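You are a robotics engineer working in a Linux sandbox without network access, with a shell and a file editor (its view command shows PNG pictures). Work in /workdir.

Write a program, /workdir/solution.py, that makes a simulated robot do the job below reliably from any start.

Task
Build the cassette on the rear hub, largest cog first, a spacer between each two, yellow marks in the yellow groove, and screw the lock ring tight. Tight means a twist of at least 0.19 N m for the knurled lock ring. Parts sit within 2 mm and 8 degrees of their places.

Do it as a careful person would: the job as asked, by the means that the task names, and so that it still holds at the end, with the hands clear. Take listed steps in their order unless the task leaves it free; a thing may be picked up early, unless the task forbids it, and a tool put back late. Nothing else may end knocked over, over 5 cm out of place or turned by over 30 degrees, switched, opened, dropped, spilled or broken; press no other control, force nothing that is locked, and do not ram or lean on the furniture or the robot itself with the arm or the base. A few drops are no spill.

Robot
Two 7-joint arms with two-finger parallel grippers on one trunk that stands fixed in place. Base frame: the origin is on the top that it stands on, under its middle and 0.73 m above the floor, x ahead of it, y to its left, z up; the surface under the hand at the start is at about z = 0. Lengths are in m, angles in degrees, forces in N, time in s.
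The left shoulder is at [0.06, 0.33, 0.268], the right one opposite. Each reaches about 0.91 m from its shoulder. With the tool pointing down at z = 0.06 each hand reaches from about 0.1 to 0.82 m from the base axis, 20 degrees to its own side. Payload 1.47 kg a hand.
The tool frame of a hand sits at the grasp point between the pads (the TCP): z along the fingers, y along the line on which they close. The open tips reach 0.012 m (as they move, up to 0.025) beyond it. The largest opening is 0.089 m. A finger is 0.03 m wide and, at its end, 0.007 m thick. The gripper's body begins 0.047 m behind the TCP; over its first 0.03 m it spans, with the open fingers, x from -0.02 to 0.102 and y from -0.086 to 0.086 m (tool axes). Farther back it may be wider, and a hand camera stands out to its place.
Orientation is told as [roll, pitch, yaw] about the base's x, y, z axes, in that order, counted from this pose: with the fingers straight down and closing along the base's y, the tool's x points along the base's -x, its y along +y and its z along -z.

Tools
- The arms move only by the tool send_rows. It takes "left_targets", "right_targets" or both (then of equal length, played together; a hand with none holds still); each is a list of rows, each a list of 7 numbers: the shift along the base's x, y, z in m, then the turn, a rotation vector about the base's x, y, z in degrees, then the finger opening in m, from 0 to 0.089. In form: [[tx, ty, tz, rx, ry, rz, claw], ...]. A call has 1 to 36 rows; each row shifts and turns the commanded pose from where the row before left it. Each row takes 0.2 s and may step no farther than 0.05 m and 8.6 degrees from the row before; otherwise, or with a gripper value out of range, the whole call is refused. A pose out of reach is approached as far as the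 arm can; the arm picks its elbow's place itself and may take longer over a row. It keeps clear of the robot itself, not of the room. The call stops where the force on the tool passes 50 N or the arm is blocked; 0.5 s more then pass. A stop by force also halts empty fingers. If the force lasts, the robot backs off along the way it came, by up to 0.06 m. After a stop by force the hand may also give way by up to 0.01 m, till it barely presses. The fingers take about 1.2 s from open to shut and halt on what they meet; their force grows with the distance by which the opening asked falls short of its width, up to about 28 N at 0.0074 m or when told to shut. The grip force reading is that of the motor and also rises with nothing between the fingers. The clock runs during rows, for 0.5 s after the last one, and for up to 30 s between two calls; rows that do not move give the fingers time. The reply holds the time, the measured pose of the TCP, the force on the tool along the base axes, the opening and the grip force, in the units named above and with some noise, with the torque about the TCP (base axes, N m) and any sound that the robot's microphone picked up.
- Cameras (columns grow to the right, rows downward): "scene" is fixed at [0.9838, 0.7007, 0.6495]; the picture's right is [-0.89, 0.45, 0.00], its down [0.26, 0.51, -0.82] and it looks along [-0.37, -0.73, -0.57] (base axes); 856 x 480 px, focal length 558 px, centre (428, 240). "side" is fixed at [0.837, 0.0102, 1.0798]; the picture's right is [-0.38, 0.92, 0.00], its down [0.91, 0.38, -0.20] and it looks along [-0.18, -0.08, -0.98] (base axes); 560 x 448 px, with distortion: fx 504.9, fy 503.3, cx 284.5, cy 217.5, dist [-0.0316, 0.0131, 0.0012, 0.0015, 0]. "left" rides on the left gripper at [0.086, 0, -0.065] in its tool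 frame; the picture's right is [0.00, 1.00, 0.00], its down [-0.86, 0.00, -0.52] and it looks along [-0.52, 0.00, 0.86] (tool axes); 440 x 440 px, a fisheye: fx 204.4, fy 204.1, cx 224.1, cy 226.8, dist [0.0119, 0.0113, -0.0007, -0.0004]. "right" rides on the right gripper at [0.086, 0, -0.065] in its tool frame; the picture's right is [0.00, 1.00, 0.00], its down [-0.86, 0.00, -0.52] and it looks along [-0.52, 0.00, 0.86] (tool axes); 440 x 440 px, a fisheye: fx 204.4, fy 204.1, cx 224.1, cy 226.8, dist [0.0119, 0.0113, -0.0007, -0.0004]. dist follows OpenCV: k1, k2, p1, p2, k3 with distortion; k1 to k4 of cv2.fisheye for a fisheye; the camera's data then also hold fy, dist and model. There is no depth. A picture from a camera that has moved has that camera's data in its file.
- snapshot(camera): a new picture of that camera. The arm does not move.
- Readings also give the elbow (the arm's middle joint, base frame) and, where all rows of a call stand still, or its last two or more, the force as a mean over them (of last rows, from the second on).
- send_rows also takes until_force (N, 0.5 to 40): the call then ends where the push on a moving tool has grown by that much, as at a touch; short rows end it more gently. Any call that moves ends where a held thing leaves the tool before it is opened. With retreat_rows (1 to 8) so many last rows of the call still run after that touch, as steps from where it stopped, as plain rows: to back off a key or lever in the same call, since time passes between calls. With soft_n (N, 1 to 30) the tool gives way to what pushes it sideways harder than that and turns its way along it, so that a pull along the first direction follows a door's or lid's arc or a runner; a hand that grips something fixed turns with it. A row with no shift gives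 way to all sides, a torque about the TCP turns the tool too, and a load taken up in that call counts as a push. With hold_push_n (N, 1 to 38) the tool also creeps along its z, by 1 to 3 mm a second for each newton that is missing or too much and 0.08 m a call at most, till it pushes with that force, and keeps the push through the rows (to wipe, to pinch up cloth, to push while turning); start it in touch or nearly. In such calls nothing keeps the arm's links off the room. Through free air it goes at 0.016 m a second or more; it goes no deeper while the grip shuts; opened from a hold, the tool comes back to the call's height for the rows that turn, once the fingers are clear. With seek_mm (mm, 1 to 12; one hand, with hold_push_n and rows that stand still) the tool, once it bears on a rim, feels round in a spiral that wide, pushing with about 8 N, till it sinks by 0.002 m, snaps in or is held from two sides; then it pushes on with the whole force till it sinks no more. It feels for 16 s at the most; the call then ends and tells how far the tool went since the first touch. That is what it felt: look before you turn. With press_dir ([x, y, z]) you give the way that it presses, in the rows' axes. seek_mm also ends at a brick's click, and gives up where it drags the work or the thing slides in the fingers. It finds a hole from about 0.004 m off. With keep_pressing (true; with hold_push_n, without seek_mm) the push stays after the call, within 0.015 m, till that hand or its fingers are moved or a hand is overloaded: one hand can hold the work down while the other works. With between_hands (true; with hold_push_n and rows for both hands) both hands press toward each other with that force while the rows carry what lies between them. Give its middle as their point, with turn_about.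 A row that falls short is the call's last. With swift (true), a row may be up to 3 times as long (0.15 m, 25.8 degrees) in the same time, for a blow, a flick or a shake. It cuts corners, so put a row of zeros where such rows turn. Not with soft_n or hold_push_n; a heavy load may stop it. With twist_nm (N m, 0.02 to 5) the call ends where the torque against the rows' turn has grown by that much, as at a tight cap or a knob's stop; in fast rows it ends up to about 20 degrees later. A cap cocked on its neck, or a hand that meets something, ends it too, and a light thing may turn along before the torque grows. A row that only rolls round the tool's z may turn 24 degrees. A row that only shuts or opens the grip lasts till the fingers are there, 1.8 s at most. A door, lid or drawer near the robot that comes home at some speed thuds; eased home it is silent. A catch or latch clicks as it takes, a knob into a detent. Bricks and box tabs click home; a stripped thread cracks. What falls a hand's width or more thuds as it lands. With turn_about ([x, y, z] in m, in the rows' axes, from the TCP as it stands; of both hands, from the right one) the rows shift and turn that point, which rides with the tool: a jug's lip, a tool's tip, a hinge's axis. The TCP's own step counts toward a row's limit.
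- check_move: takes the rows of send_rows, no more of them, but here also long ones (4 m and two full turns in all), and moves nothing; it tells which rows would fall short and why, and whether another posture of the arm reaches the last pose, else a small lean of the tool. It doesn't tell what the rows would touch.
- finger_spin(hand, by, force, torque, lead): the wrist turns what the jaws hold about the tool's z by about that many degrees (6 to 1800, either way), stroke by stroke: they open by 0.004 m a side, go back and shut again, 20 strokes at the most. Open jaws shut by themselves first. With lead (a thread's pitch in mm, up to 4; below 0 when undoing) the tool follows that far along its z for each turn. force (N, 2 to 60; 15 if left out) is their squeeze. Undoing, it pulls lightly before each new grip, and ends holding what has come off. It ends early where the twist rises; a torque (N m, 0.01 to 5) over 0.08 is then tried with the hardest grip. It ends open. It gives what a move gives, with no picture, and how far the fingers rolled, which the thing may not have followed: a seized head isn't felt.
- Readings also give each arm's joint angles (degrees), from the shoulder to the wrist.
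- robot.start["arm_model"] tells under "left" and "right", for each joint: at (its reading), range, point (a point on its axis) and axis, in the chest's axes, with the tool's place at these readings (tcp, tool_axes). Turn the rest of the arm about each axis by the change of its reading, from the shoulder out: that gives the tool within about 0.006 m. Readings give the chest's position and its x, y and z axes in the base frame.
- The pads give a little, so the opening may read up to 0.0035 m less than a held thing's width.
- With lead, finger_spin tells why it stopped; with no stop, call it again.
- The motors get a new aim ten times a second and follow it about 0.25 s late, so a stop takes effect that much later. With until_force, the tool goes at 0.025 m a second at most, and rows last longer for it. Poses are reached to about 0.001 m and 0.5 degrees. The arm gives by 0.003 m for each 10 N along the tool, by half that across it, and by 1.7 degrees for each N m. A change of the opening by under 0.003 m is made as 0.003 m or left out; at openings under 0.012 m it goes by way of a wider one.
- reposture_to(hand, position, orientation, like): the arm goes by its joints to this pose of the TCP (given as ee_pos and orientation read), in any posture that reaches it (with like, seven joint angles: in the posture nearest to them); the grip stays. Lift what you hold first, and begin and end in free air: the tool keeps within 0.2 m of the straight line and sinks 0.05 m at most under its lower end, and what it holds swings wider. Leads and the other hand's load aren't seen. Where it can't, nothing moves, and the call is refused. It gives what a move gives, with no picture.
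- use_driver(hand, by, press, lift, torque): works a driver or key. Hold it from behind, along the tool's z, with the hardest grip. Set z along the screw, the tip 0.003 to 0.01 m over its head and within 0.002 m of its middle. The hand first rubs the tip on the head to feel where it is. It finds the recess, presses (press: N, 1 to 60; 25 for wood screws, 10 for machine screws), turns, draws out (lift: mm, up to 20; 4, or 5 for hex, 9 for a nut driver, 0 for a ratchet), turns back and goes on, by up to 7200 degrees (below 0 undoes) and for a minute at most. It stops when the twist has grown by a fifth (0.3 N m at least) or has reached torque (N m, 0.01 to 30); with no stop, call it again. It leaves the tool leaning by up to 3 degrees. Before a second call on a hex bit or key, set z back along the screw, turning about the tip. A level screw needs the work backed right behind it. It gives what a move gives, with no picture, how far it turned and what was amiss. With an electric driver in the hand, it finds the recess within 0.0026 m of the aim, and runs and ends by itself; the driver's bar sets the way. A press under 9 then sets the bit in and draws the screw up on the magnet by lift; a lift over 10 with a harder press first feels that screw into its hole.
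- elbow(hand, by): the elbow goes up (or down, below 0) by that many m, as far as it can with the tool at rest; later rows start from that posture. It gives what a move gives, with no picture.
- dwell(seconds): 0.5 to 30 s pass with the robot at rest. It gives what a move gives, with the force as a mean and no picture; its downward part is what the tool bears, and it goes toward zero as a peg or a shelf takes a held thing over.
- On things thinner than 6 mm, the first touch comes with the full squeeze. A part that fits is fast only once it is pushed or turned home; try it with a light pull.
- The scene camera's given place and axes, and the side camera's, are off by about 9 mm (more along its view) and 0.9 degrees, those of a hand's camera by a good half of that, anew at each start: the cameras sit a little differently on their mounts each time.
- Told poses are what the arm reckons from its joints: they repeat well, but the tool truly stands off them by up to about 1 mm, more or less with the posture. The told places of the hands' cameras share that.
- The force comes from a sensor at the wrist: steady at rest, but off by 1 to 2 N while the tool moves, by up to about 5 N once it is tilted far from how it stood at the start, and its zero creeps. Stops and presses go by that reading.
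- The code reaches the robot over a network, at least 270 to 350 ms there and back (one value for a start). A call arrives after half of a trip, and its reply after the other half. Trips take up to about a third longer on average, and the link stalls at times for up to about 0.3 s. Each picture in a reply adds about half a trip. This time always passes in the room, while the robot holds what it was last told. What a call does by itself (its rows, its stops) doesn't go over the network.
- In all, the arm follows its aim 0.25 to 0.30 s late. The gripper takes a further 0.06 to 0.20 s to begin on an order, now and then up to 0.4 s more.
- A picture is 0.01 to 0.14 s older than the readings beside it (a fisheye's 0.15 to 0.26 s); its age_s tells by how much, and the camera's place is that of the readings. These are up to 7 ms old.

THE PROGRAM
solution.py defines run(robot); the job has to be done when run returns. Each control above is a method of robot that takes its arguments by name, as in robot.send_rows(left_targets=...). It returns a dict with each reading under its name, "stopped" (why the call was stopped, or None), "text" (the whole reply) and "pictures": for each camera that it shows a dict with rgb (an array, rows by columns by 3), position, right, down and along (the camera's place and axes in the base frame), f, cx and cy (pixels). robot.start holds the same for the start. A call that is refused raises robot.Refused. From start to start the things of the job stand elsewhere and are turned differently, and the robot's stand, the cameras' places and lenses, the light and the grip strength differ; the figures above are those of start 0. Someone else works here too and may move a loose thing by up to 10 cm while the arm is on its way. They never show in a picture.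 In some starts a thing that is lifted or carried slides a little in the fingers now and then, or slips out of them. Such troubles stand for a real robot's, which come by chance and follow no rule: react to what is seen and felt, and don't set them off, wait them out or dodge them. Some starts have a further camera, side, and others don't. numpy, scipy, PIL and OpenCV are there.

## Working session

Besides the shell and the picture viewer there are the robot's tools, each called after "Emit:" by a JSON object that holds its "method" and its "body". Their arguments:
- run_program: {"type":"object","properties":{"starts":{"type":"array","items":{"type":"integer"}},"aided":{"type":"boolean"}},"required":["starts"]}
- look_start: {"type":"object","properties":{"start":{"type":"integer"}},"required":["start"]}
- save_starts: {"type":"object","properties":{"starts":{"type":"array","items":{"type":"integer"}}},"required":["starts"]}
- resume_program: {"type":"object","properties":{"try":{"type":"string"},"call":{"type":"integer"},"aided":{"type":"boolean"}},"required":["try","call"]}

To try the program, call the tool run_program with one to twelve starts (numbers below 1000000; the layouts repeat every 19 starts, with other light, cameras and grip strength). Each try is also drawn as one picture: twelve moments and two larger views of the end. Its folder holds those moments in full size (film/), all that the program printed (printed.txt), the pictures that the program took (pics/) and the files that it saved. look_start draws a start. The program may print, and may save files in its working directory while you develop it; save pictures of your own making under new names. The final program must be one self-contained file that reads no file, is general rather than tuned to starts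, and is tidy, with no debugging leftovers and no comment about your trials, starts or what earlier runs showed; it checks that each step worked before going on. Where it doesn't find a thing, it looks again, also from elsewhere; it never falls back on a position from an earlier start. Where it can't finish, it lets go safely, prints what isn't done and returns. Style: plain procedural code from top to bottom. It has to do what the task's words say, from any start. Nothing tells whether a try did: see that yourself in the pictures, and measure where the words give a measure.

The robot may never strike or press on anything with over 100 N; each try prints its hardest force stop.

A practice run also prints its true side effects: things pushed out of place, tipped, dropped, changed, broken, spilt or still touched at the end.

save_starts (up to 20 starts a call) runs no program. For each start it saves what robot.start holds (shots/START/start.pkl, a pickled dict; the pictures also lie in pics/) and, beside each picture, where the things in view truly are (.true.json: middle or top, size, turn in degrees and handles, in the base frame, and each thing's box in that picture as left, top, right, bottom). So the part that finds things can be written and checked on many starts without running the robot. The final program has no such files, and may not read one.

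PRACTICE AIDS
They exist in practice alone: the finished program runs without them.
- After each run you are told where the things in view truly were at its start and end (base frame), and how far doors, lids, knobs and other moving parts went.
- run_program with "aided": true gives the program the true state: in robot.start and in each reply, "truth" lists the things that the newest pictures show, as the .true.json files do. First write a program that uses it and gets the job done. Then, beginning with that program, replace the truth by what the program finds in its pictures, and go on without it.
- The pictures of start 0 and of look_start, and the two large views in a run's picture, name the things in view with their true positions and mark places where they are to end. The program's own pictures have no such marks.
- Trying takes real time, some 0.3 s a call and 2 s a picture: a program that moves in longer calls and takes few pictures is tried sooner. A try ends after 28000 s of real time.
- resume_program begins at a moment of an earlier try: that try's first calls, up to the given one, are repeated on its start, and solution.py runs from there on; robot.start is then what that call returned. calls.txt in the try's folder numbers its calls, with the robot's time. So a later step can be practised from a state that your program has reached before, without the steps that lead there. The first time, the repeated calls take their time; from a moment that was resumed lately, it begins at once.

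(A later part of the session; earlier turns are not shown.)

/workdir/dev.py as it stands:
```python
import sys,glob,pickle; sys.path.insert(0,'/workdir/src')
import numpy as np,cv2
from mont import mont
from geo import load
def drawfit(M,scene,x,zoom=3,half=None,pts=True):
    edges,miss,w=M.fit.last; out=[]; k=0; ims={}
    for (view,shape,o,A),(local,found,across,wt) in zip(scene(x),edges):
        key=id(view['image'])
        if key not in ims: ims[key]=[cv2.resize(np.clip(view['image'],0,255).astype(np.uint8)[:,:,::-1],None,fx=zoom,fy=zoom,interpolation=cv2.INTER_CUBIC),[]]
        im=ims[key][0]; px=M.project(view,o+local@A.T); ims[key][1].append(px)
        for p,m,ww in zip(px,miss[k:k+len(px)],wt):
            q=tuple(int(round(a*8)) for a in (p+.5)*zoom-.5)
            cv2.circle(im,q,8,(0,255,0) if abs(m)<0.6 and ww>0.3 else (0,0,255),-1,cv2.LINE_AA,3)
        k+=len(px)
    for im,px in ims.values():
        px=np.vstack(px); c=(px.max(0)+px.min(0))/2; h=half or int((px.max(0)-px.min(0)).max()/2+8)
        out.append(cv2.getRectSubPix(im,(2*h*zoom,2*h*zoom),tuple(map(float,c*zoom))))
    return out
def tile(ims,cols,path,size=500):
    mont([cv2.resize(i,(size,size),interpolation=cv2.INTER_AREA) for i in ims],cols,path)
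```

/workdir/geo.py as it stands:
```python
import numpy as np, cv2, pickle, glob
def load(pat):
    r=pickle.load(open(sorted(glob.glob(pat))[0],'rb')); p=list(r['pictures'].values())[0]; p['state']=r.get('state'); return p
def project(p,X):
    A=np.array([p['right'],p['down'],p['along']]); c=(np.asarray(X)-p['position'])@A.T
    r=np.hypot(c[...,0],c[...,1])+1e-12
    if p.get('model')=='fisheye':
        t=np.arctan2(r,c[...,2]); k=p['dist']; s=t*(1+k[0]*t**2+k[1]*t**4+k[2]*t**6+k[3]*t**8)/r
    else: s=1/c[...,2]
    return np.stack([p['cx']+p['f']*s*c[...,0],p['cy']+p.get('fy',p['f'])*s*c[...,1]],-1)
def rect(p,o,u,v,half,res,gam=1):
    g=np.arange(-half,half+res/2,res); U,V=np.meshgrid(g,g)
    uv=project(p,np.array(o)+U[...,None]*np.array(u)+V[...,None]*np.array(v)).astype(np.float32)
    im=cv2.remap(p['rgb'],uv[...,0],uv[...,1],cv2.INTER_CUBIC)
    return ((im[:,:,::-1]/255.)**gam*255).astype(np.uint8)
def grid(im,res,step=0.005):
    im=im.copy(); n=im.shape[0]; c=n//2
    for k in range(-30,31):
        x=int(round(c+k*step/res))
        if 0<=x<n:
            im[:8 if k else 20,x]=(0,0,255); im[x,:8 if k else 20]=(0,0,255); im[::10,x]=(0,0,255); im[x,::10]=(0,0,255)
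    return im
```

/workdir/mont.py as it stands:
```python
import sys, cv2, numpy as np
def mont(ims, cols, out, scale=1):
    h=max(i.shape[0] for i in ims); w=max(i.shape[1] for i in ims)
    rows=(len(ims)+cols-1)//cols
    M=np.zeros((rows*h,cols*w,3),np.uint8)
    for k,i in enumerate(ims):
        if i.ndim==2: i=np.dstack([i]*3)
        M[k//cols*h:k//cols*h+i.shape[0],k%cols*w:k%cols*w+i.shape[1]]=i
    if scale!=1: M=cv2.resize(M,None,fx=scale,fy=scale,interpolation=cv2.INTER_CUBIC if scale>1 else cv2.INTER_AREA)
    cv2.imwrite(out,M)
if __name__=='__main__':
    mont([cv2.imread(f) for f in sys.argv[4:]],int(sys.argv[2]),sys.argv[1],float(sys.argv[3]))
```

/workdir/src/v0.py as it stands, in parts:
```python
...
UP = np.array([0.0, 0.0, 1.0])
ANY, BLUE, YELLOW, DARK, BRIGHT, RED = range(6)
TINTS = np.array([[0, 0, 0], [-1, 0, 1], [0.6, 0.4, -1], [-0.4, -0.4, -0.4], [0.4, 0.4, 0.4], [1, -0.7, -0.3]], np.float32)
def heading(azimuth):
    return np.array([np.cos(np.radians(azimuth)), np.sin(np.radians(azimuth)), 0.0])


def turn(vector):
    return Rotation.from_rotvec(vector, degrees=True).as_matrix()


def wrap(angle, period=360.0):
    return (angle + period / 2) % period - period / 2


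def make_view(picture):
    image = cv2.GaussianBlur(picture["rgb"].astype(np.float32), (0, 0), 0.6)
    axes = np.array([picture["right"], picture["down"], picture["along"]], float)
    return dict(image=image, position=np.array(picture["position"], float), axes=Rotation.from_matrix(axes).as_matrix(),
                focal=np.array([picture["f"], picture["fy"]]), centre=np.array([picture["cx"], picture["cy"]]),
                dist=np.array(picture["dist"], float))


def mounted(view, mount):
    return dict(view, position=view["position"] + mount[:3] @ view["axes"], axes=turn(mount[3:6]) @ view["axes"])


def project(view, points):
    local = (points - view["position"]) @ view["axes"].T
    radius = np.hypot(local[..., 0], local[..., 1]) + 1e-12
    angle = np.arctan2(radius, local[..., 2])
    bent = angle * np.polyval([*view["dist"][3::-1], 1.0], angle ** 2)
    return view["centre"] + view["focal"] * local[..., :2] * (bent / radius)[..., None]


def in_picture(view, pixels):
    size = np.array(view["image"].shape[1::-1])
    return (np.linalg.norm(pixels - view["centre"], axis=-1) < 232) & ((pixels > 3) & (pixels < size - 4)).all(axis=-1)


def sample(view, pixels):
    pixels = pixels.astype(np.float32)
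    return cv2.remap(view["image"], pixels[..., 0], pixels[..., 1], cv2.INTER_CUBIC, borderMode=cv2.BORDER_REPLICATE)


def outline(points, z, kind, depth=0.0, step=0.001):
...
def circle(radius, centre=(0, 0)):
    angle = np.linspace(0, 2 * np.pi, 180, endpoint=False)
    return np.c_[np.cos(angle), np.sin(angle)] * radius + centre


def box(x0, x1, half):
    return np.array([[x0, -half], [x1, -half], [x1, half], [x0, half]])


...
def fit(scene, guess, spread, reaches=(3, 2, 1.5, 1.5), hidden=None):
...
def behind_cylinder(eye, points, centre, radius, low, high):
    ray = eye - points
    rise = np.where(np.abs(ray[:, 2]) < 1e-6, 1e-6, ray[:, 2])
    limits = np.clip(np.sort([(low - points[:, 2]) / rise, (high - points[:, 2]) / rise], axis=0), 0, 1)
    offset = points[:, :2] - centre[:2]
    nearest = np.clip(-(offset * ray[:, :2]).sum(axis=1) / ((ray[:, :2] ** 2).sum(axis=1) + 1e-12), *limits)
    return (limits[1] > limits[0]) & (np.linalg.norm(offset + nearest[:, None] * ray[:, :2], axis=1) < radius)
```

View /workdir/v/a.png

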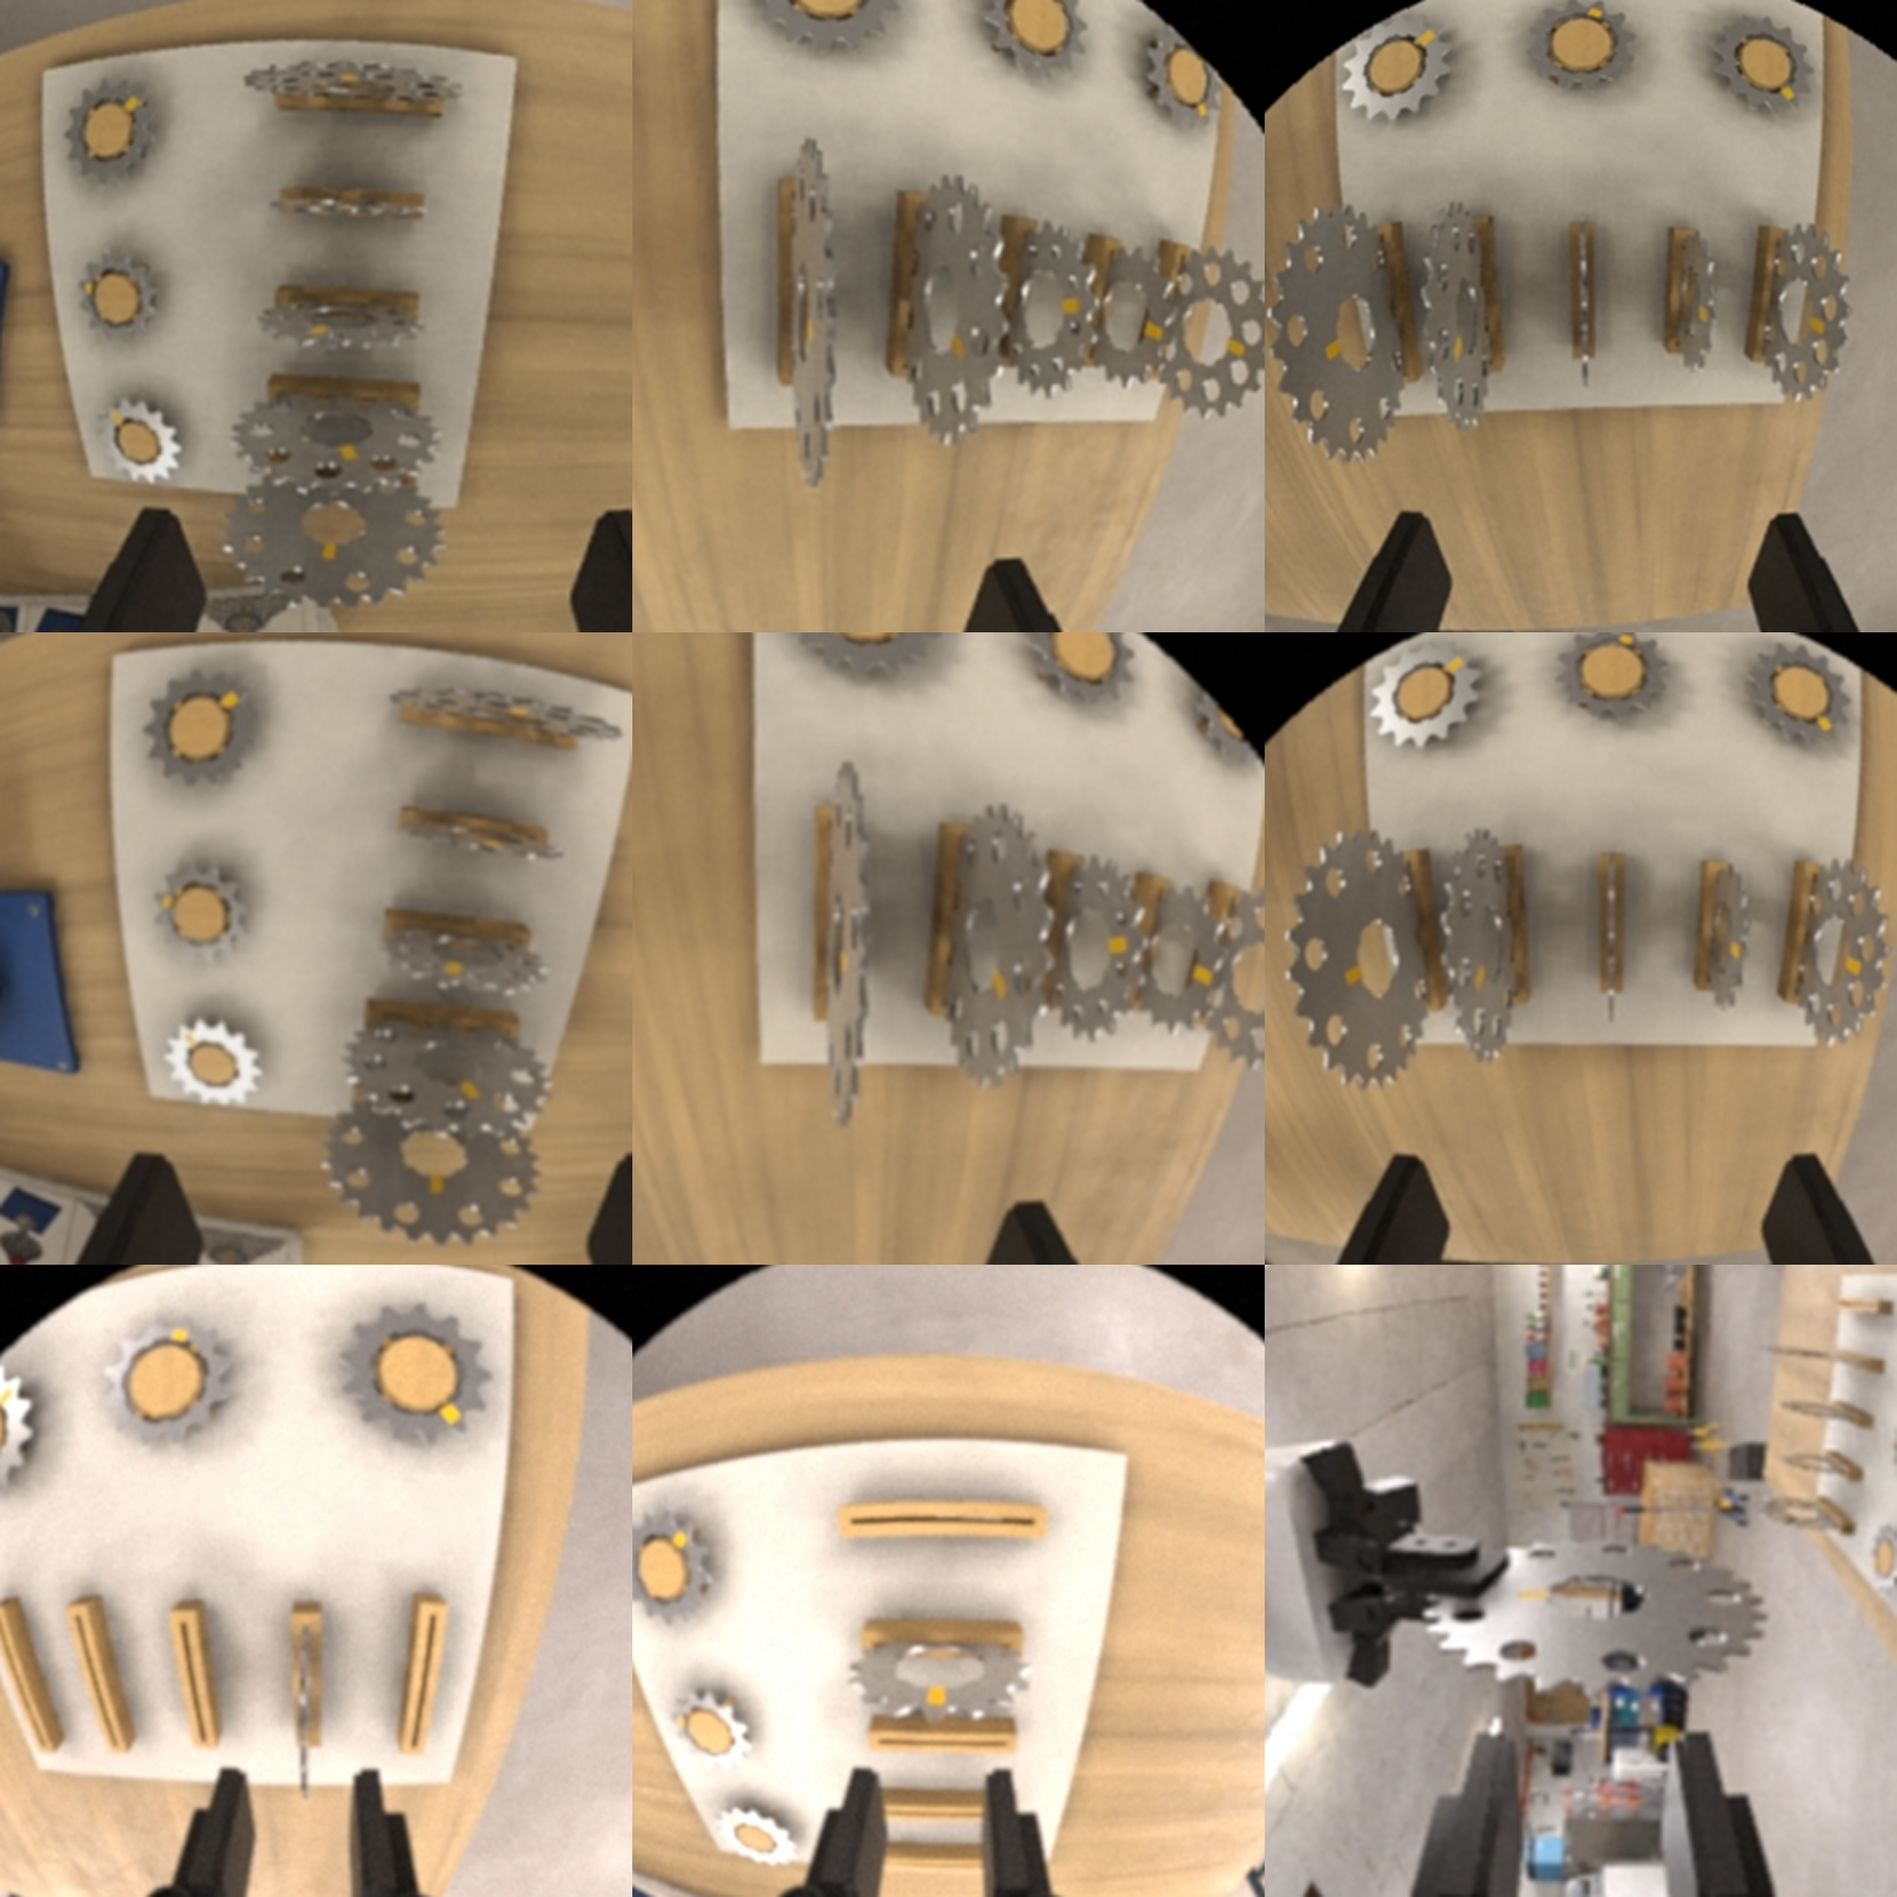

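```bash
cd /workdir && cat > src/v1.py <<'E'
from v0 import *
from numpy.lib.stride_tricks import sliding_window_view
from scipy.optimize import linear_sum_assignment
TOOTH = np.array([[0, 1.6], [0.07, 1.4], [0.2, -1.0], [0.3, -2.65], [0.4, -3.65], [0.5, -3.9]])


def tip_radius(teeth):
    return 0.00635 / np.sin(np.pi / teeth) + 0.002


def cog_shape(teeth):
    tip = tip_radius(teeth)
    angle = np.arange(0, 360, 0.25)
    rays = np.c_[np.cos(np.radians(angle)), np.sin(np.radians(angle))]
    rim = tip - 0.002 + 0.001 * np.interp(np.abs(wrap(angle * teeth / 360, 1)), *TOOTH.T)
    bore = np.where((np.abs(wrap(angle, 40)) < 7.5) | (np.abs(wrap(angle)) < 11.5), 0.0166, 0.0178)
    parts = [outline(rays * rim[:, None], 0.001, ANY, 0.002, 0.0012), outline((rays * bore[:, None])[::-1], 0.001, ANY, 0.002, 0.0008),
             outline(box(0.0165, min(0.027, tip - 0.0063), 0.0026), 0.001, YELLOW, 0, 0.0006)]
    hole = min(0.0059, (tip - 0.0322) / 2)
    if hole > 0.002:
        parts += [outline(circle(hole, heading(20 + 40 * k)[:2] * (tip - 0.0088 - hole))[::-1], 0.001, ANY, 0.002, 0.0015) for k in range(9)]
    return np.vstack(parts)


def rectify(view, origin, axes, half, grain):
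    ticks = np.arange(-half, half + 1) * grain
    pixels = project(view, origin + ticks[None, :, None] * axes[:, 0] + ticks[:, None, None] * axes[:, 1])
    return sample(view, pixels), in_picture(view, pixels)


def edge_field(image, seen, kind):
    dx, dy = (cv2.Sobel(image, cv2.CV_32F, *order, scale=1 / 8) * seen[..., None] for order in ((1, 0), (0, 1)))
    if kind == ANY:
        field = np.dstack([(dx * dx - dy * dy).sum(axis=2), 2 * (dx * dy).sum(axis=2)]) / ((dx * dx + dy * dy).sum(axis=2, keepdims=True) + 12)
    else:
        field = -np.dstack([dx @ TINTS[kind], dy @ TINTS[kind]])
        field /= np.sqrt((field ** 2).sum(axis=2, keepdims=True) + 60)
    return cv2.GaussianBlur(field, (0, 0), 0.7)


def search(views, shape, origin, axes, reach, angles=(0,), grain=0.0007, count=1):
    size, span = int(np.linalg.norm(shape[:, :2], axis=1).max() / grain) + 2, int(reach / grain)
    kinds = np.unique(shape[:, 7]).astype(int)
    patches = [rectify(view, origin + shape[:, 2].mean() * axes[:, 2], axes, size + span, grain) for view in views]
    field = np.mean([np.dstack([edge_field(*patch, kind) for kind in kinds]) for patch in patches], axis=0)
    windows = sliding_window_view(np.ascontiguousarray(field.transpose(2, 0, 1)), (2 * span + 1,) * 2, axis=(1, 2))
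    layer = 2 * np.searchsorted(kinds, shape[:, 7])
    best, best_angle = np.full(windows.shape[3:], -1.0), np.zeros(windows.shape[3:])
    for angle in angles:
        spin = np.exp(1j * np.radians(angle))
        place, normal = shape[:, :2] @ [1, 1j] * spin / grain + size * (1 + 1j), shape[:, 3:5] @ [1, 1j] * spin
        normal = np.where(shape[:, 7] == ANY, normal ** 2, 2 * normal).astype(np.complex64)
        row, column = np.rint(place.imag).astype(int), np.rint(place.real).astype(int)
        scores = np.tensordot(normal.real, windows[layer, row, column], 1) + np.tensordot(normal.imag, windows[layer + 1, row, column], 1)
        scores /= np.abs(normal).sum()
        best_angle[scores > best] = angle
        best = np.maximum(best, scores)
    found = []
    for _ in range(count):
        _, score, _, place = cv2.minMaxLoc(best)
        found.append((score, origin + axes[:, :2] @ (np.array(place) - span) * grain, axes @ turn(best_angle[place[::-1]] * UP)))
        cv2.circle(best, place, size, -1, -1)
    return found


def refine(views, shape, origin, axes, spread, reaches=(2.5, 1.5, 1.5), hidden=None):
    def scene(x):
        return [(view, shape, origin + axes @ x[:3], axes @ turn(x[3:])) for view in views]
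    x, quality = fit(scene, np.zeros(6), spread, reaches, hidden)
    refine.last = (scene, x)
    return (quality, *scene(x)[0][2:])


PLATE = outline(box(-0.065, 0.065, 0.065), 0.0085, BLUE, 0, 0.005)
FLANGE = outline(circle(0.028), 0.0842, ANY, 0.002, 0.002)
STUB = outline(circle(0.00605), 0.1338, BRIGHT, 0, 0.001)
GROOVE = outline(box(0.0088, 0.015, 0.00275), 0.1263, YELLOW, 0, 0.001)
HUB = np.vstack([PLATE, FLANGE, STUB, GROOVE])
LEVEL = np.eye(3)


def hub_hides(centre):
    def hidden(eye, points):
        offset = points[:, :2] - centre[:2]
        near_side = ((eye - points)[:, :2] * offset).sum(axis=1) > 0.02 * np.linalg.norm(offset, axis=1)
        z = points[:, 2]
        return np.where(z > 0.13, near_side, behind_cylinder(eye, points, centre, 0.0075, 0.12, 0.136)
                        | (z < 0.1) & behind_cylinder(eye, points, centre, 0.021, 0.07, 0.13)
                        | (z < 0.05) & behind_cylinder(eye, points, centre, 0.031, 0.01, 0.09))
    return hidden


def azimuth(direction):
    return float(np.degrees(np.arctan2(direction[1], direction[0])))


def fit_mount(views, centre):
    _, centre, axes = search(views[:1], PLATE, centre, LEVEL, 0.04, range(0, 90, 3), 0.002)[0]
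    groove = max((azimuth(axes[:, 0]) + quarter for quarter in (0, 90, 180, 270)),
                 key=lambda a: search(views[:1], np.vstack([STUB, GROOVE]), centre, turn(a * UP), 0.015)[0][0])

    def scene(x):
        return [(mounted(view, x), HUB, np.r_[x[6:8], 0], turn(x[8] * UP)) for view in views]
    x, quality = fit(scene, np.r_[np.zeros(6), centre[:2], groove], [0.005, 0.005, 0.01, 0.6, 0.6, 0.6, 0.01, 0.01, 3],
                     (20, 14, 8, 4, 2, 1.5, 1.5), hub_hides(centre))
    refine.last = (scene, x)
    return quality, x[:6], np.r_[x[6:8], 0], float(wrap(x[8]))
E
cat > cal2.py <<'E'
from dev import *
import v0 as M, time
from v1 import *
np.set_printoptions(precision=2,suppress=True,linewidth=200)
out={}
for s in (0,4,5,7,9,10,13,18):
    d=f'runs/009_start{s}/'
    st=pickle.load(open(d+'start.pkl','rb'))
    hub=[t for t in st['truth'] if t['name']=='rear hub'][0]; c=np.array(hub['centre'])
    for h in ('left','right'):
        t0=time.time()
        sv=make_view(load(d+f'*{h}_survey*'))
        f=search([sv],PLATE,np.array([0.55,0.05,0]),LEVEL,0.3,range(0,90,6),0.003,2); t1=time.time()
        views=[make_view(load(f)) for f in sorted(glob.glob(d+f'*{h}_cal*'))]
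        q,m,o,g=fit_mount(views,f[0][1]); out[s,h]=(m,o,g)
        print(s,h[0],round(f[0][0],2),round(f[1][0],2),(f[0][1]-c)[:2]*1000,'|',m[:3]*1000,m[3:],(o-c)[:2]*1000,round(wrap(g-hub['yaw']+90),2),round(q,2),round(t1-t0,1),round(time.time()-t1,1))
pickle.dump(out,open('mounts.pkl','wb'))
E
python3 cal2.py
```

```text
0 l 0.82 0.48 [4. 1.] | [1.01 1.08 2.8 ] [ 0.06  0.42 -0.74] [0.7  1.35] -0.55 0.9 0.1 0.1
0 r 0.85 0.49 [-2.  7.] | [ 6.24 -5.83  3.56] [ 0.14 -0.14  0.37] [-0.24  0.65] 0.09 0.88 0.1 0.1
4 l 0.8 0.42 [ 2. -3.] | [-4.35  5.67 -5.29] [-0.24  0.23  0.29] [ 0.45 -1.02] -0.48 0.9 0.1 0.1
4 r 0.85 0.49 [ 5. -3.] | [-0.88 -0.2  10.2 ] [0.07 0.18 0.2 ] [ 1.65 -0.28] 0.21 0.81 0.1 0.1
5 l 0.81 0.42 [2. 0.] | [-0.68  1.3   1.85] [-0.33  0.09 -0.22] [ 0.79 -0.64] 0.29 0.92 0.1 0.1
5 r 0.8 0.38 [ -7. -18.] | [ -3.88  -0.5  -17.59] [-0.25 -0.34 -0.16] [ 0.29 -0.68] 0.31 0.83 0.1 0.1
7 l 0.78 0.38 [6. 5.] | [-2.34  4.44 -3.27] [-0.18 -0.03 -1.05] [-0.69 -0.42] -0.4 0.88 0.1 0.1
7 r 0.75 0.42 [  3. -10.] | [  2.56   0.23 -11.38] [-0.42  0.28  0.54] [-0.22 -1.42] 0.32 0.92 0.1 0.1
9 l 0.82 0.4 [-3.  3.] | [ 0.54 -3.27 -4.58] [-0.05  0.07 -0.56] [ 0.48 -0.5 ] -0.2 0.92 0.1 0.1
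9 r 0.73 0.42 [3. 9.] | [1.75 0.51 6.49] [-0.44 -0.41  0.34] [0.37 0.65] 0.37 0.9 0.1 0.1
10 l 0.77 0.42 [-5.  0.] | [-0.68 -1.15  1.53] [-0.55 -0.36 -0.06] [-0.61 -0.94] -0.23 0.91 0.1 0.1
10 r 0.83 0.49 [-2. -6.] | [-1.91 -3.43 -1.52] [ 0.17 -0.17  0.03] [ 0.4  -1.07] -0.13 0.91 0.1 0.1
13 l 0.81 0.37 [5. 3.] | [2.5  5.22 1.62] [-0.12  0.3   0.19] [-0.24  0.64] -0.2 0.87 0.1 0.1
13 r 0.71 0.44 [ 2. 12.] | [-0.46 -1.25 14.02] [-0.37 -0.62 -0.06] [-0.01  0.53] 0.04 0.81 0.0 0.1
18 l 0.79 0.44 [2. 2.] | [ 4.22  2.12 10.37] [-0.21 -0.27 -0.12] [-0.2   0.51] -0.7 0.87 0.1 0.1
18 r 0.81 0.46 [ 2. 11.] | [6.14 3.1  5.22] [-0.17 -0.5  -0.48] [-0.1  -0.66] -0.27 0.9 0.0 0.1
```

```bash
cd /workdir && cat > fnd.py <<'E'
from dev import *
import v0 as M, time
from v1 import *
np.set_printoptions(precision=2,suppress=True,linewidth=200)
MO=pickle.load(open('mounts.pkl','rb'))
SP_O=outline(circle(0.021),0.0015,DARK,0.003,0.0015); SP_I=outline(circle(0.018)[::-1],0.0015,DARK,0.003,0.0015); SPACER=np.vstack([SP_O,SP_I])
RO=outline(circle(0.02),0,RED,0,0.0015); RI=outline(circle(0.0055)[::-1],0,RED,0,0.001); RING=np.vstack([RO,RI])
X=[];Y=[];ims=[]
for s in (0,4,5,7,9,10,13,18):
    d=f'runs/009_start{s}/'
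    st=pickle.load(open(d+'start.pkl','rb')); m=MO[s,'left'][0]
    sp=np.array([t['centre'] for t in st['truth'] if 'spacer' in t['name']])
    V=lambda k: mounted(make_view(load(d+k+'*')),m)
    t0=time.time()
    f=search([V('s001')],SPACER,np.array([0.55,0.28,0.0225]),LEVEL,0.25,grain=0.0015,count=9)
    print(s,[round(a[0],2) for a in f],[round(np.linalg.norm(sp[:,:2]-a[1][:2],axis=1).min()*1000,1) for a in f],round(time.time()-t0,2))
    views=[V(k) for k in ('s003','s007','s017')]
    for _,o,A in f[:7]:
        def scene(x): return [it for v in views for it in ((v,SP_O,o+x[:3],np.diag([x[3],x[3],1])),(v,SP_I,o+x[:3],np.diag([x[4],x[4],1])))]
        x,q=fit(scene,[0,0,0,1,1],[0.003,0.003,0.003,0.05,0.05]); X.append([(o[2]+x[2])*1000,x[3]*21,x[4]*18,q])
    f=search([V('s001')],RING,np.array([0.55,0.28,0.015]),LEVEL,0.25,grain=0.0015,count=2); o=f[0][1]
    def scene(x): return [it for v in views for it in ((v,RO,o+x[:3],np.diag([x[3],x[3],1])),(v,RI,o+x[:3],np.diag([x[4],x[4],1])))]
    x,q=fit(scene,[0,0,0,1,1],[0.003,0.003,0.005,0.1,0.2],(4,3,2,1.5)); Y.append([(o[2]+x[2])*1000,x[3]*20,x[4]*5.5,q]); print('  ring',round(f[0][0],2),round(f[1][0],2),(o+x[:3])*1000,np.array(Y[-1]))
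    if s in(0,9): ims+=drawfit(M,scene,x,6)
print(np.median(X,0),np.std(X,0),np.median(Y,0))
# rack rectified
for s in (0,9,13):
    d=f'runs/009_start{s}/'; st=pickle.load(open(d+'start.pkl','rb')); m=MO[s,'right'][0]
    T={t['name']:t for t in st['truth']}; c=np.array(T['eighteen tooth cog']['centre']); a=T['eighteen tooth cog']['yaw']+90
    for k in ('s012','s014'):
        v=mounted(make_view(load(d+k+'*')),m)
        im,_=rectify(v,np.r_[c[:2],0.018],turn(a*UP),300,0.0005); im=np.clip(im,0,255).astype(np.uint8)[::-1,:,::-1].copy()
        for i in range(0,601,20): im[i,::10]=(0,0,255); im[::10,i]=(0,0,255)
        ims.append(im)
tile(ims,3,'v/a.png',600)
E
python3 fnd.py
```

```text
0 [0.63, 0.62, 0.62, 0.6, 0.6, 0.6, 0.59, 0.23, 0.19] [np.float64(2.9), np.float64(1.1), np.float64(2.5), np.float64(1.1), np.float64(3.6), np.float64(3.0), np.float64(1.0), np.float64(83.6), np.float64(177.1)] 0.1
  ring 0.88 0.21 [472.16 316.36  18.01] [18.01 19.49  5.18  0.62]
4 [0.56, 0.55, 0.54, 0.51, 0.51, 0.49, 0.49, 0.17, 0.16] [np.float64(2.5), np.float64(2.1), np.float64(2.9), np.float64(2.2), np.float64(1.5), np.float64(0.7), np.float64(1.1), np.float64(202.5), np.float64(81.6)] 0.06
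  ring 0.86 0.24 [532.87 349.54  15.62] [15.62 19.47  5.18  0.68]
5 [0.69, 0.68, 0.65, 0.65, 0.65, 0.61, 0.6, 0.3, 0.21] [np.float64(1.8), np.float64(2.1), np.float64(3.0), np.float64(2.2), np.float64(1.5), np.float64(2.5), np.float64(4.1), np.float64(80.6), np.float64(196.2)] 0.05
  ring 0.9 0.19 [494.95 388.15  16.29] [16.29 19.78  5.43  0.78]
7 [0.53, 0.51, 0.51, 0.5, 0.48, 0.45, 0.42, 0.13, 0.13] [np.float64(1.1), np.float64(0.0), np.float64(3.4), np.float64(2.2), np.float64(2.5), np.float64(4.0), np.float64(1.6), np.float64(31.8), np.float64(82.3)] 0.05
  ring 0.71 0.17 [397.92 252.2   14.98] [14.98 19.85  5.43  0.58]
9 [0.64, 0.64, 0.63, 0.62, 0.61, 0.61, 0.56, 0.24, 0.18] [np.float64(0.7), np.float64(0.5), np.float64(2.7), np.float64(2.5), np.float64(1.0), np.float64(3.2), np.float64(3.0), np.float64(83.4), np.float64(175.1)] 0.04
  ring 0.9 0.2 [521.49 339.6   16.8 ] [16.8  19.6   5.23  0.71]
10 [0.56, 0.55, 0.54, 0.53, 0.52, 0.52, 0.5, 0.19, 0.18] [np.float64(3.0), np.float64(1.4), np.float64(2.7), np.float64(1.1), np.float64(1.1), np.float64(1.8), np.float64(2.1), np.float64(183.6), np.float64(84.4)] 0.04
  ring 0.83 0.19 [513.03 358.51  16.37] [16.37 19.39  5.24  0.76]
13 [0.59, 0.57, 0.56, 0.53, 0.53, 0.52, 0.5, 0.17, 0.17] [np.float64(1.1), np.float64(0.7), np.float64(0.5), np.float64(1.0), np.float64(1.4), np.float64(0.5), np.float64(1.8), np.float64(189.2), np.float64(85.5)] 0.04
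  ring 0.87 0.23 [516.71 297.08  16.45] [16.45 19.73  5.25  0.61]
18 [0.67, 0.66, 0.65, 0.63, 0.62, 0.59, 0.55, 0.23, 0.17] [np.float64(1.1), np.float64(1.1), np.float64(1.0), np.float64(1.0), np.float64(0.7), np.float64(2.5), np.float64(2.1), np.float64(85.2), np.float64(278.3)] 0.04
  ring 0.89 0.2 [502.47 299.19  16.55] [16.55 19.67  5.39  0.7 ]
[20.89 20.64 17.77  0.82] [0.81 0.16 0.19 0.12] [16.41 19.64  5.25  0.69]
```

View /workdir/v/a.png

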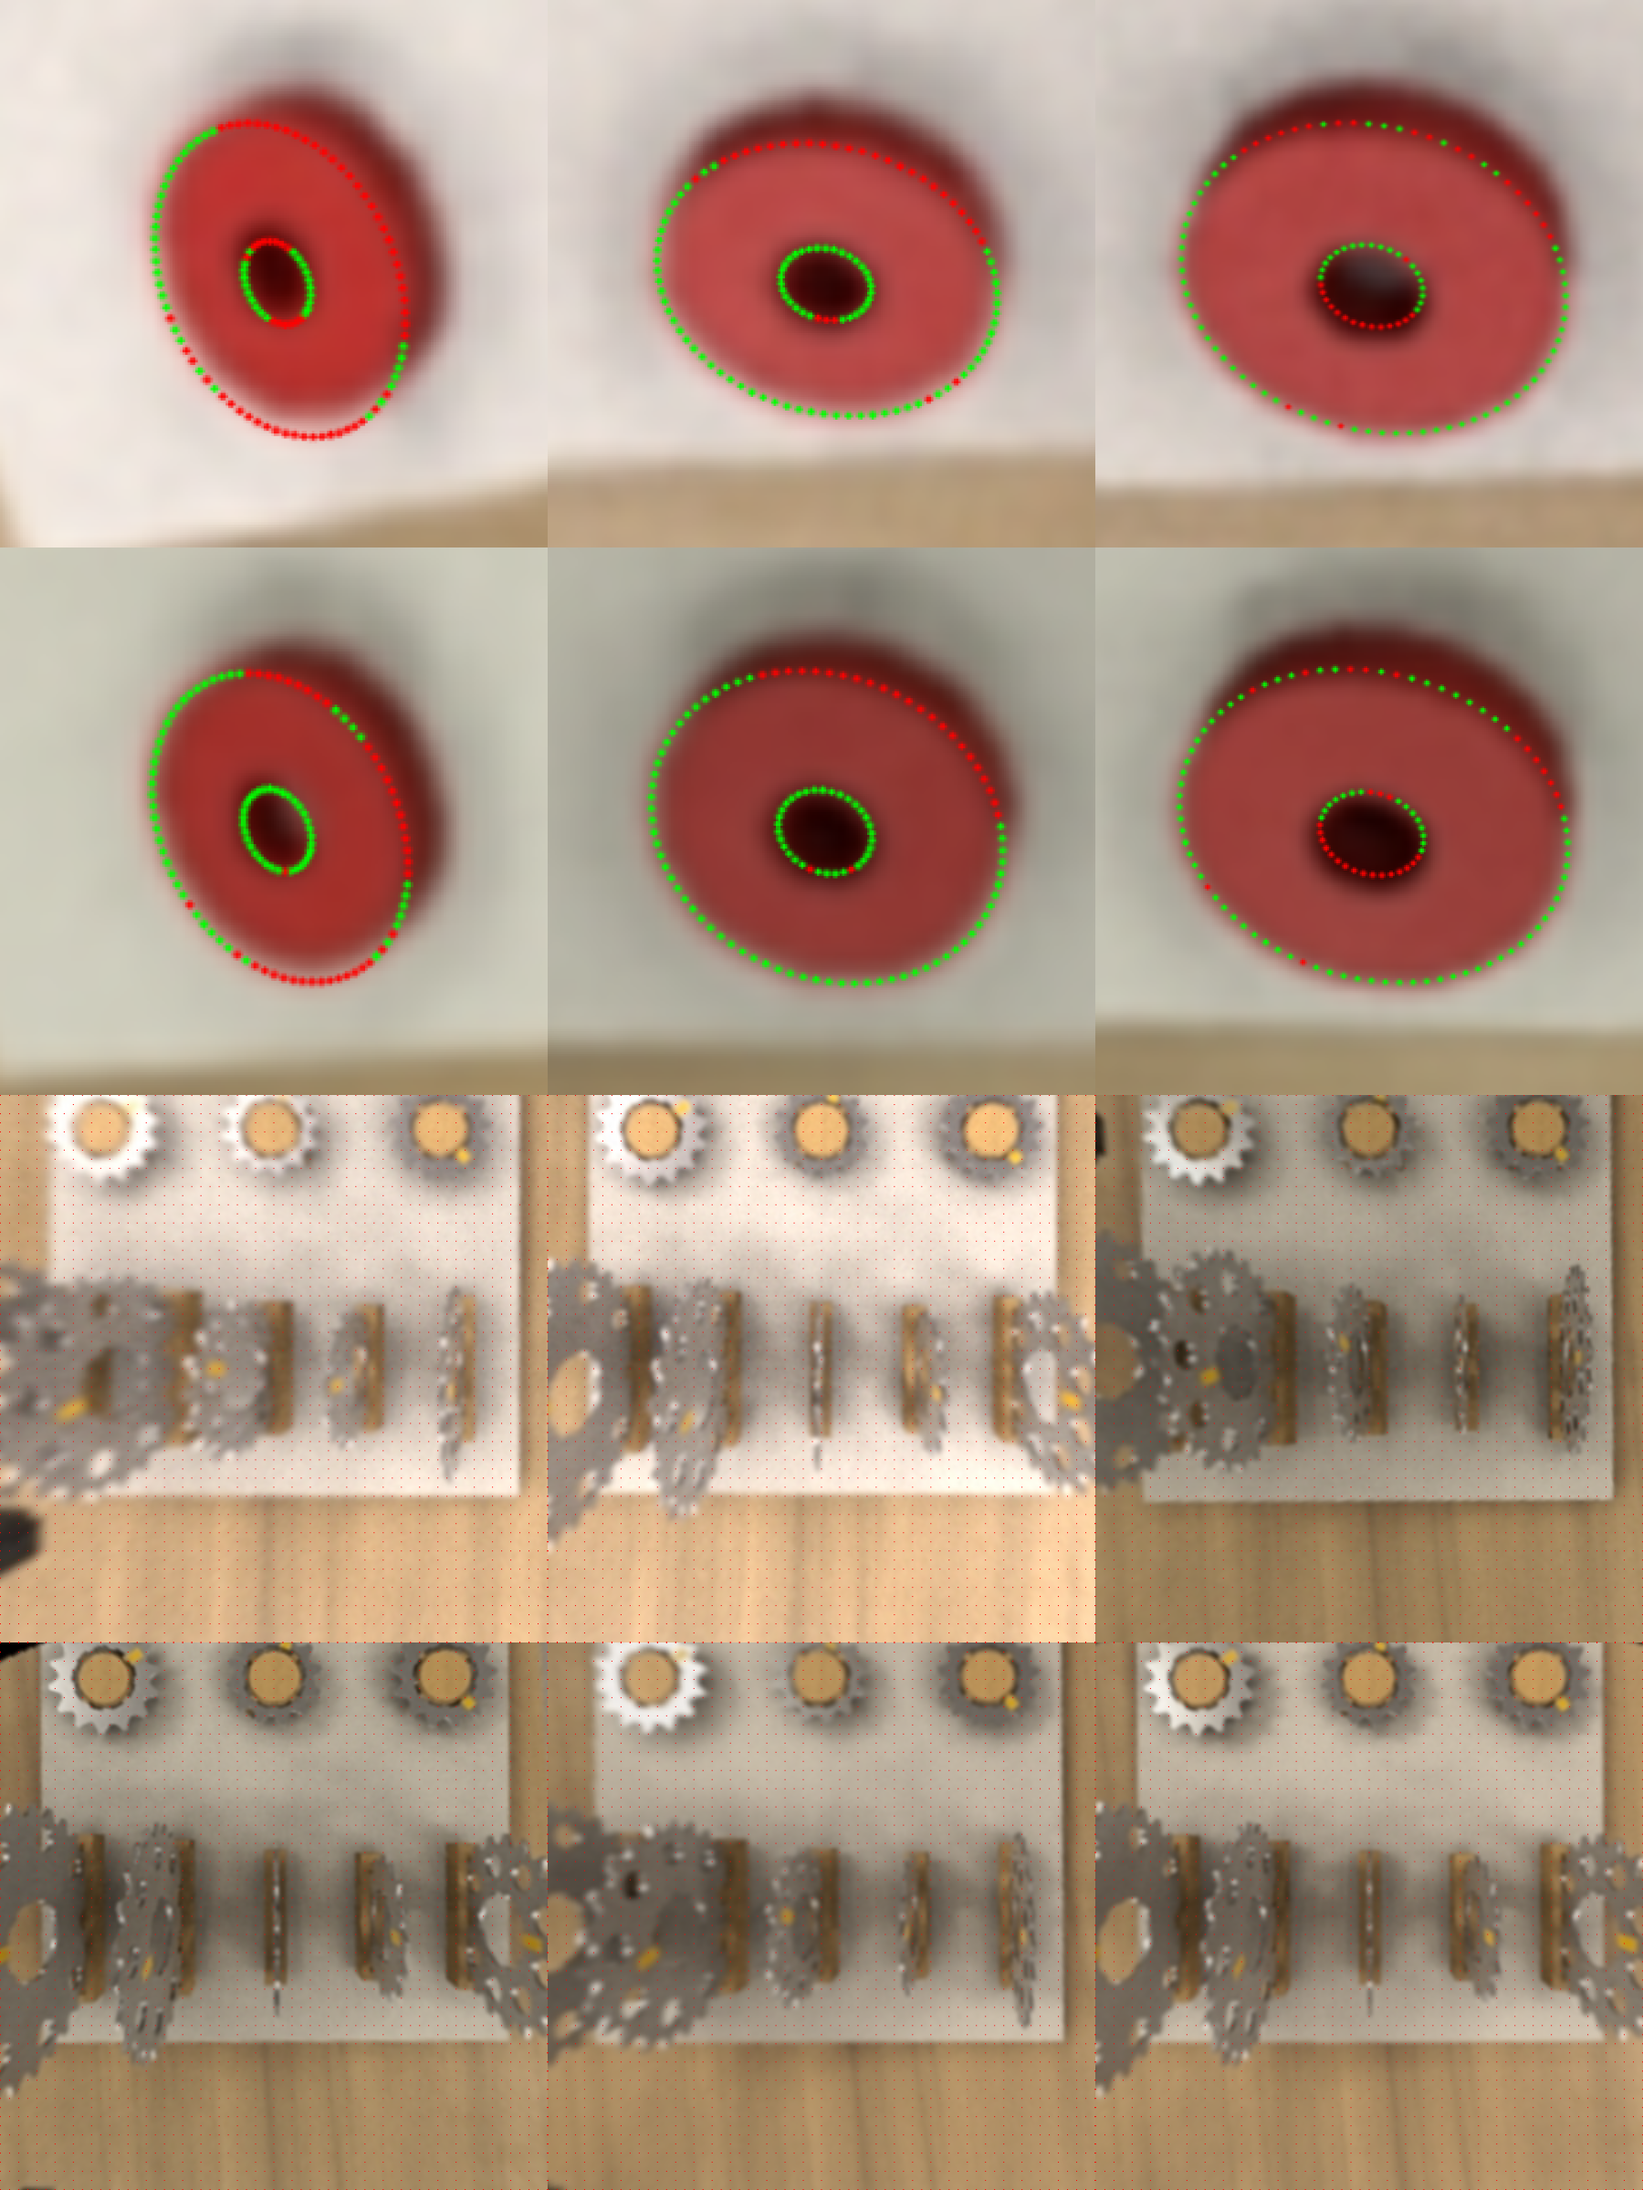

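```bash
cd /workdir && sed -i 's/0.065), 0.0085, BLUE/0.065), 0.010, BLUE/; s/0.0842, ANY/0.0857, ANY/; s/0.1338, BRIGHT/0.1353, BRIGHT/; s/0.1263, YELLOW/0.1278, YELLOW/; s/z > 0.13,/z > 0.132,/' src/v1.py && python3 cal2.py >/dev/null && cat > ba.py <<'E'
from dev import *
import v0 as M, time
from v1 import *
np.set_printoptions(precision=2,suppress=True,linewidth=220)
MO=pickle.load(open('mounts.pkl','rb'))
SP_O=outline(circle(0.0207),0.0015,DARK,0.003,0.003); SP_I=outline(circle(0.0178)[::-1],0.0015,DARK,0.003,0.003); SPACER=np.vstack([SP_O,SP_I])
for free in (0,1):
  for s in (0,4,5,7,9,10,13,18):
    d=f'runs/009_start{s}/'
    st=pickle.load(open(d+'start.pkl','rb')); m,c,g=MO[s,'left']
    sp=np.array([t['centre'] for t in st['truth'] if 'spacer' in t['name']])
    views=[make_view(load(d+k+'*')) for k in ('s001','s003','s004','s005','s006','s007','s017')]
    def scene(x):
        out=[]
        for i,v in enumerate(views):
            v=mounted(v,x[:6]); v['focal']=v['focal']*(1+x[9]); v['dist']=v['dist']+[x[10],0,0,0]; v['centre']=v['centre']+x[11:13]
            if i in (1,2,3,4): out.append((v,HUB,np.r_[x[6:8],0],turn(x[8]*UP)))
            else: out.append((v,PLATE,np.r_[x[6:8],0],turn(x[8]*UP)))
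            if i!=4: out+=[(v,SPACER,np.r_[x[14+2*k:16+2*k],x[13]],LEVEL) for k in range(7)]
        return out
    hh=hub_hides(c)
    e=1 if free else 1e-4
    x,q=fit(scene,np.r_[m,c[:2],g,0,0,0,0,0.0225,sp[:,:2].ravel()],np.r_[0.005,0.005,0.01,.6,.6,.6,.003,.003,1,0.02*e,0.02*e,2*e,2*e,0.003,[0.003]*14],(3,2,1.5,1.5),hh)
    print(s,(x[:3]-m[:3])*1000,x[3:6]-m[3:],(x[6:8]-c[:2])*1000,round(x[8]-g,2),'lens',x[9:11]*1000,x[11:13],'z',round(x[13]*1000,2),round(q,2),np.median(abs(fit.last[1])).round(3),views[0]['focal'],views[0]['centre'],views[0]['dist']*1000)
E
python3 ba.py
```

```text
0 [-0.69 -1.19 -1.06] [ 0.28 -0.25  0.47] [0.1  0.15] 0.51 lens [ 0. -0.] [-0. -0.] z 23.2 0.88 0.214 [204.4 204.1] [224.1 226.8] [11.9 11.3 -0.7 -0.4]
4 [ 0.04  0.01 -0.25] [-0.01 -0.    0.17] [0.06 0.08] 0.1 lens [-0. -0.] [-0. -0.] z 22.15 0.84 0.23 [204.4 204.1] [224.1 226.8] [11.9 11.3 -0.7 -0.4]
5 [-0.01 -0.53 -0.44] [ 0.12 -0.02  0.06] [0.12 0.04] -0.01 lens [-0. -0.] [-0.  0.] z 22.62 0.93 0.145 [204.4 204.1] [224.1 226.8] [11.9 11.3 -0.7 -0.4]
7 [-1.28 -0.94 -0.76] [ 0.25 -0.41  0.7 ] [0.04 0.17] 0.75 lens [ 0. -0.] [-0.  0.] z 22.37 0.72 0.313 [204.4 204.1] [224.1 226.8] [11.9 11.3 -0.7 -0.4]
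9 [-0.3  -0.77 -0.84] [ 0.23 -0.12  0.27] [0.04 0.09] 0.27 lens [-0. -0.] [-0. -0.] z 22.86 0.92 0.154 [204.4 204.1] [224.1 226.8] [11.9 11.3 -0.7 -0.4]
10 [ 0.41 -0.44 -0.26] [ 0.14  0.13 -0.  ] [0.03 0.07] -0.06 lens [-0. -0.] [-0. -0.] z 22.8 0.84 0.247 [204.4 204.1] [224.1 226.8] [11.9 11.3 -0.7 -0.4]
13 [ 0.07 -0.42 -0.29] [ 0.04 -0.07  0.32] [0.21 0.09] 0.22 lens [-0. -0.] [0. 0.] z 22.51 0.84 0.231 [204.4 204.1] [224.1 226.8] [11.9 11.3 -0.7 -0.4]
18 [-0.27 -0.55 -0.58] [ 0.15 -0.12  0.29] [0.07 0.21] 0.31 lens [-0. -0.] [-0. -0.] z 22.72 0.9 0.19 [204.4 204.1] [224.1 226.8] [11.9 11.3 -0.7 -0.4]
0 [-0.72 -1.07 -1.71] [0.35 0.22 0.56] [0.07 0.18] 0.53 lens [ 4.6  -2.66] [-1.69  0.4 ] z 23.19 0.89 0.199 [204.4 204.1] [224.1 226.8] [11.9 11.3 -0.7 -0.4]
4 [-0.11 -0.15  0.03] [ 0.05 -0.02  0.18] [0.06 0.08] 0.14 lens [-1.16 -0.5 ] [-0.07  0.06] z 22.2 0.84 0.225 [204.4 204.1] [224.1 226.8] [11.9 11.3 -0.7 -0.4]
5 [-0.33 -0.58 -0.08] [0.27 0.11 0.11] [0.09 0.07] 0.09 lens [-1.66 -1.15] [-0.77  0.39] z 22.81 0.93 0.134 [204.4 204.1] [224.1 226.8] [11.9 11.3 -0.7 -0.4]
7 [-1.37 -0.77 -1.57] [ 0.52 -0.22  0.73] [0.03 0.12] 0.79 lens [ 4.29 -1.85] [-0.76  1.11] z 22.17 0.73 0.303 [204.4 204.1] [224.1 226.8] [11.9 11.3 -0.7 -0.4]
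9 [-0.56 -0.93 -0.44] [0.2  0.07 0.29] [0.06 0.1 ] 0.29 lens [-2.09  0.02] [-0.9  -0.27] z 23.0 0.91 0.145 [204.4 204.1] [224.1 226.8] [11.9 11.3 -0.7 -0.4]
10 [ 0.16 -0.58  0.46] [0.27 0.39 0.09] [0.   0.06] -0.01 lens [-3.15  0.49] [-1.21  0.36] z 22.73 0.83 0.241 [204.4 204.1] [224.1 226.8] [11.9 11.3 -0.7 -0.4]
13 [ 0.13 -0.38 -0.35] [ 0.15 -0.16  0.32] [0.23 0.08] 0.19 lens [ 0.27 -0.23] [0.36 0.44] z 22.44 0.84 0.228 [204.4 204.1] [224.1 226.8] [11.9 11.3 -0.7 -0.4]
18 [-0.39 -0.45 -0.75] [ 0.3  -0.04  0.35] [0.02 0.24] 0.37 lens [ 1.66 -2.24] [-0.43  0.53] z 22.87 0.9 0.178 [204.4 204.1] [224.1 226.8] [11.9 11.3 -0.7 -0.4]
```

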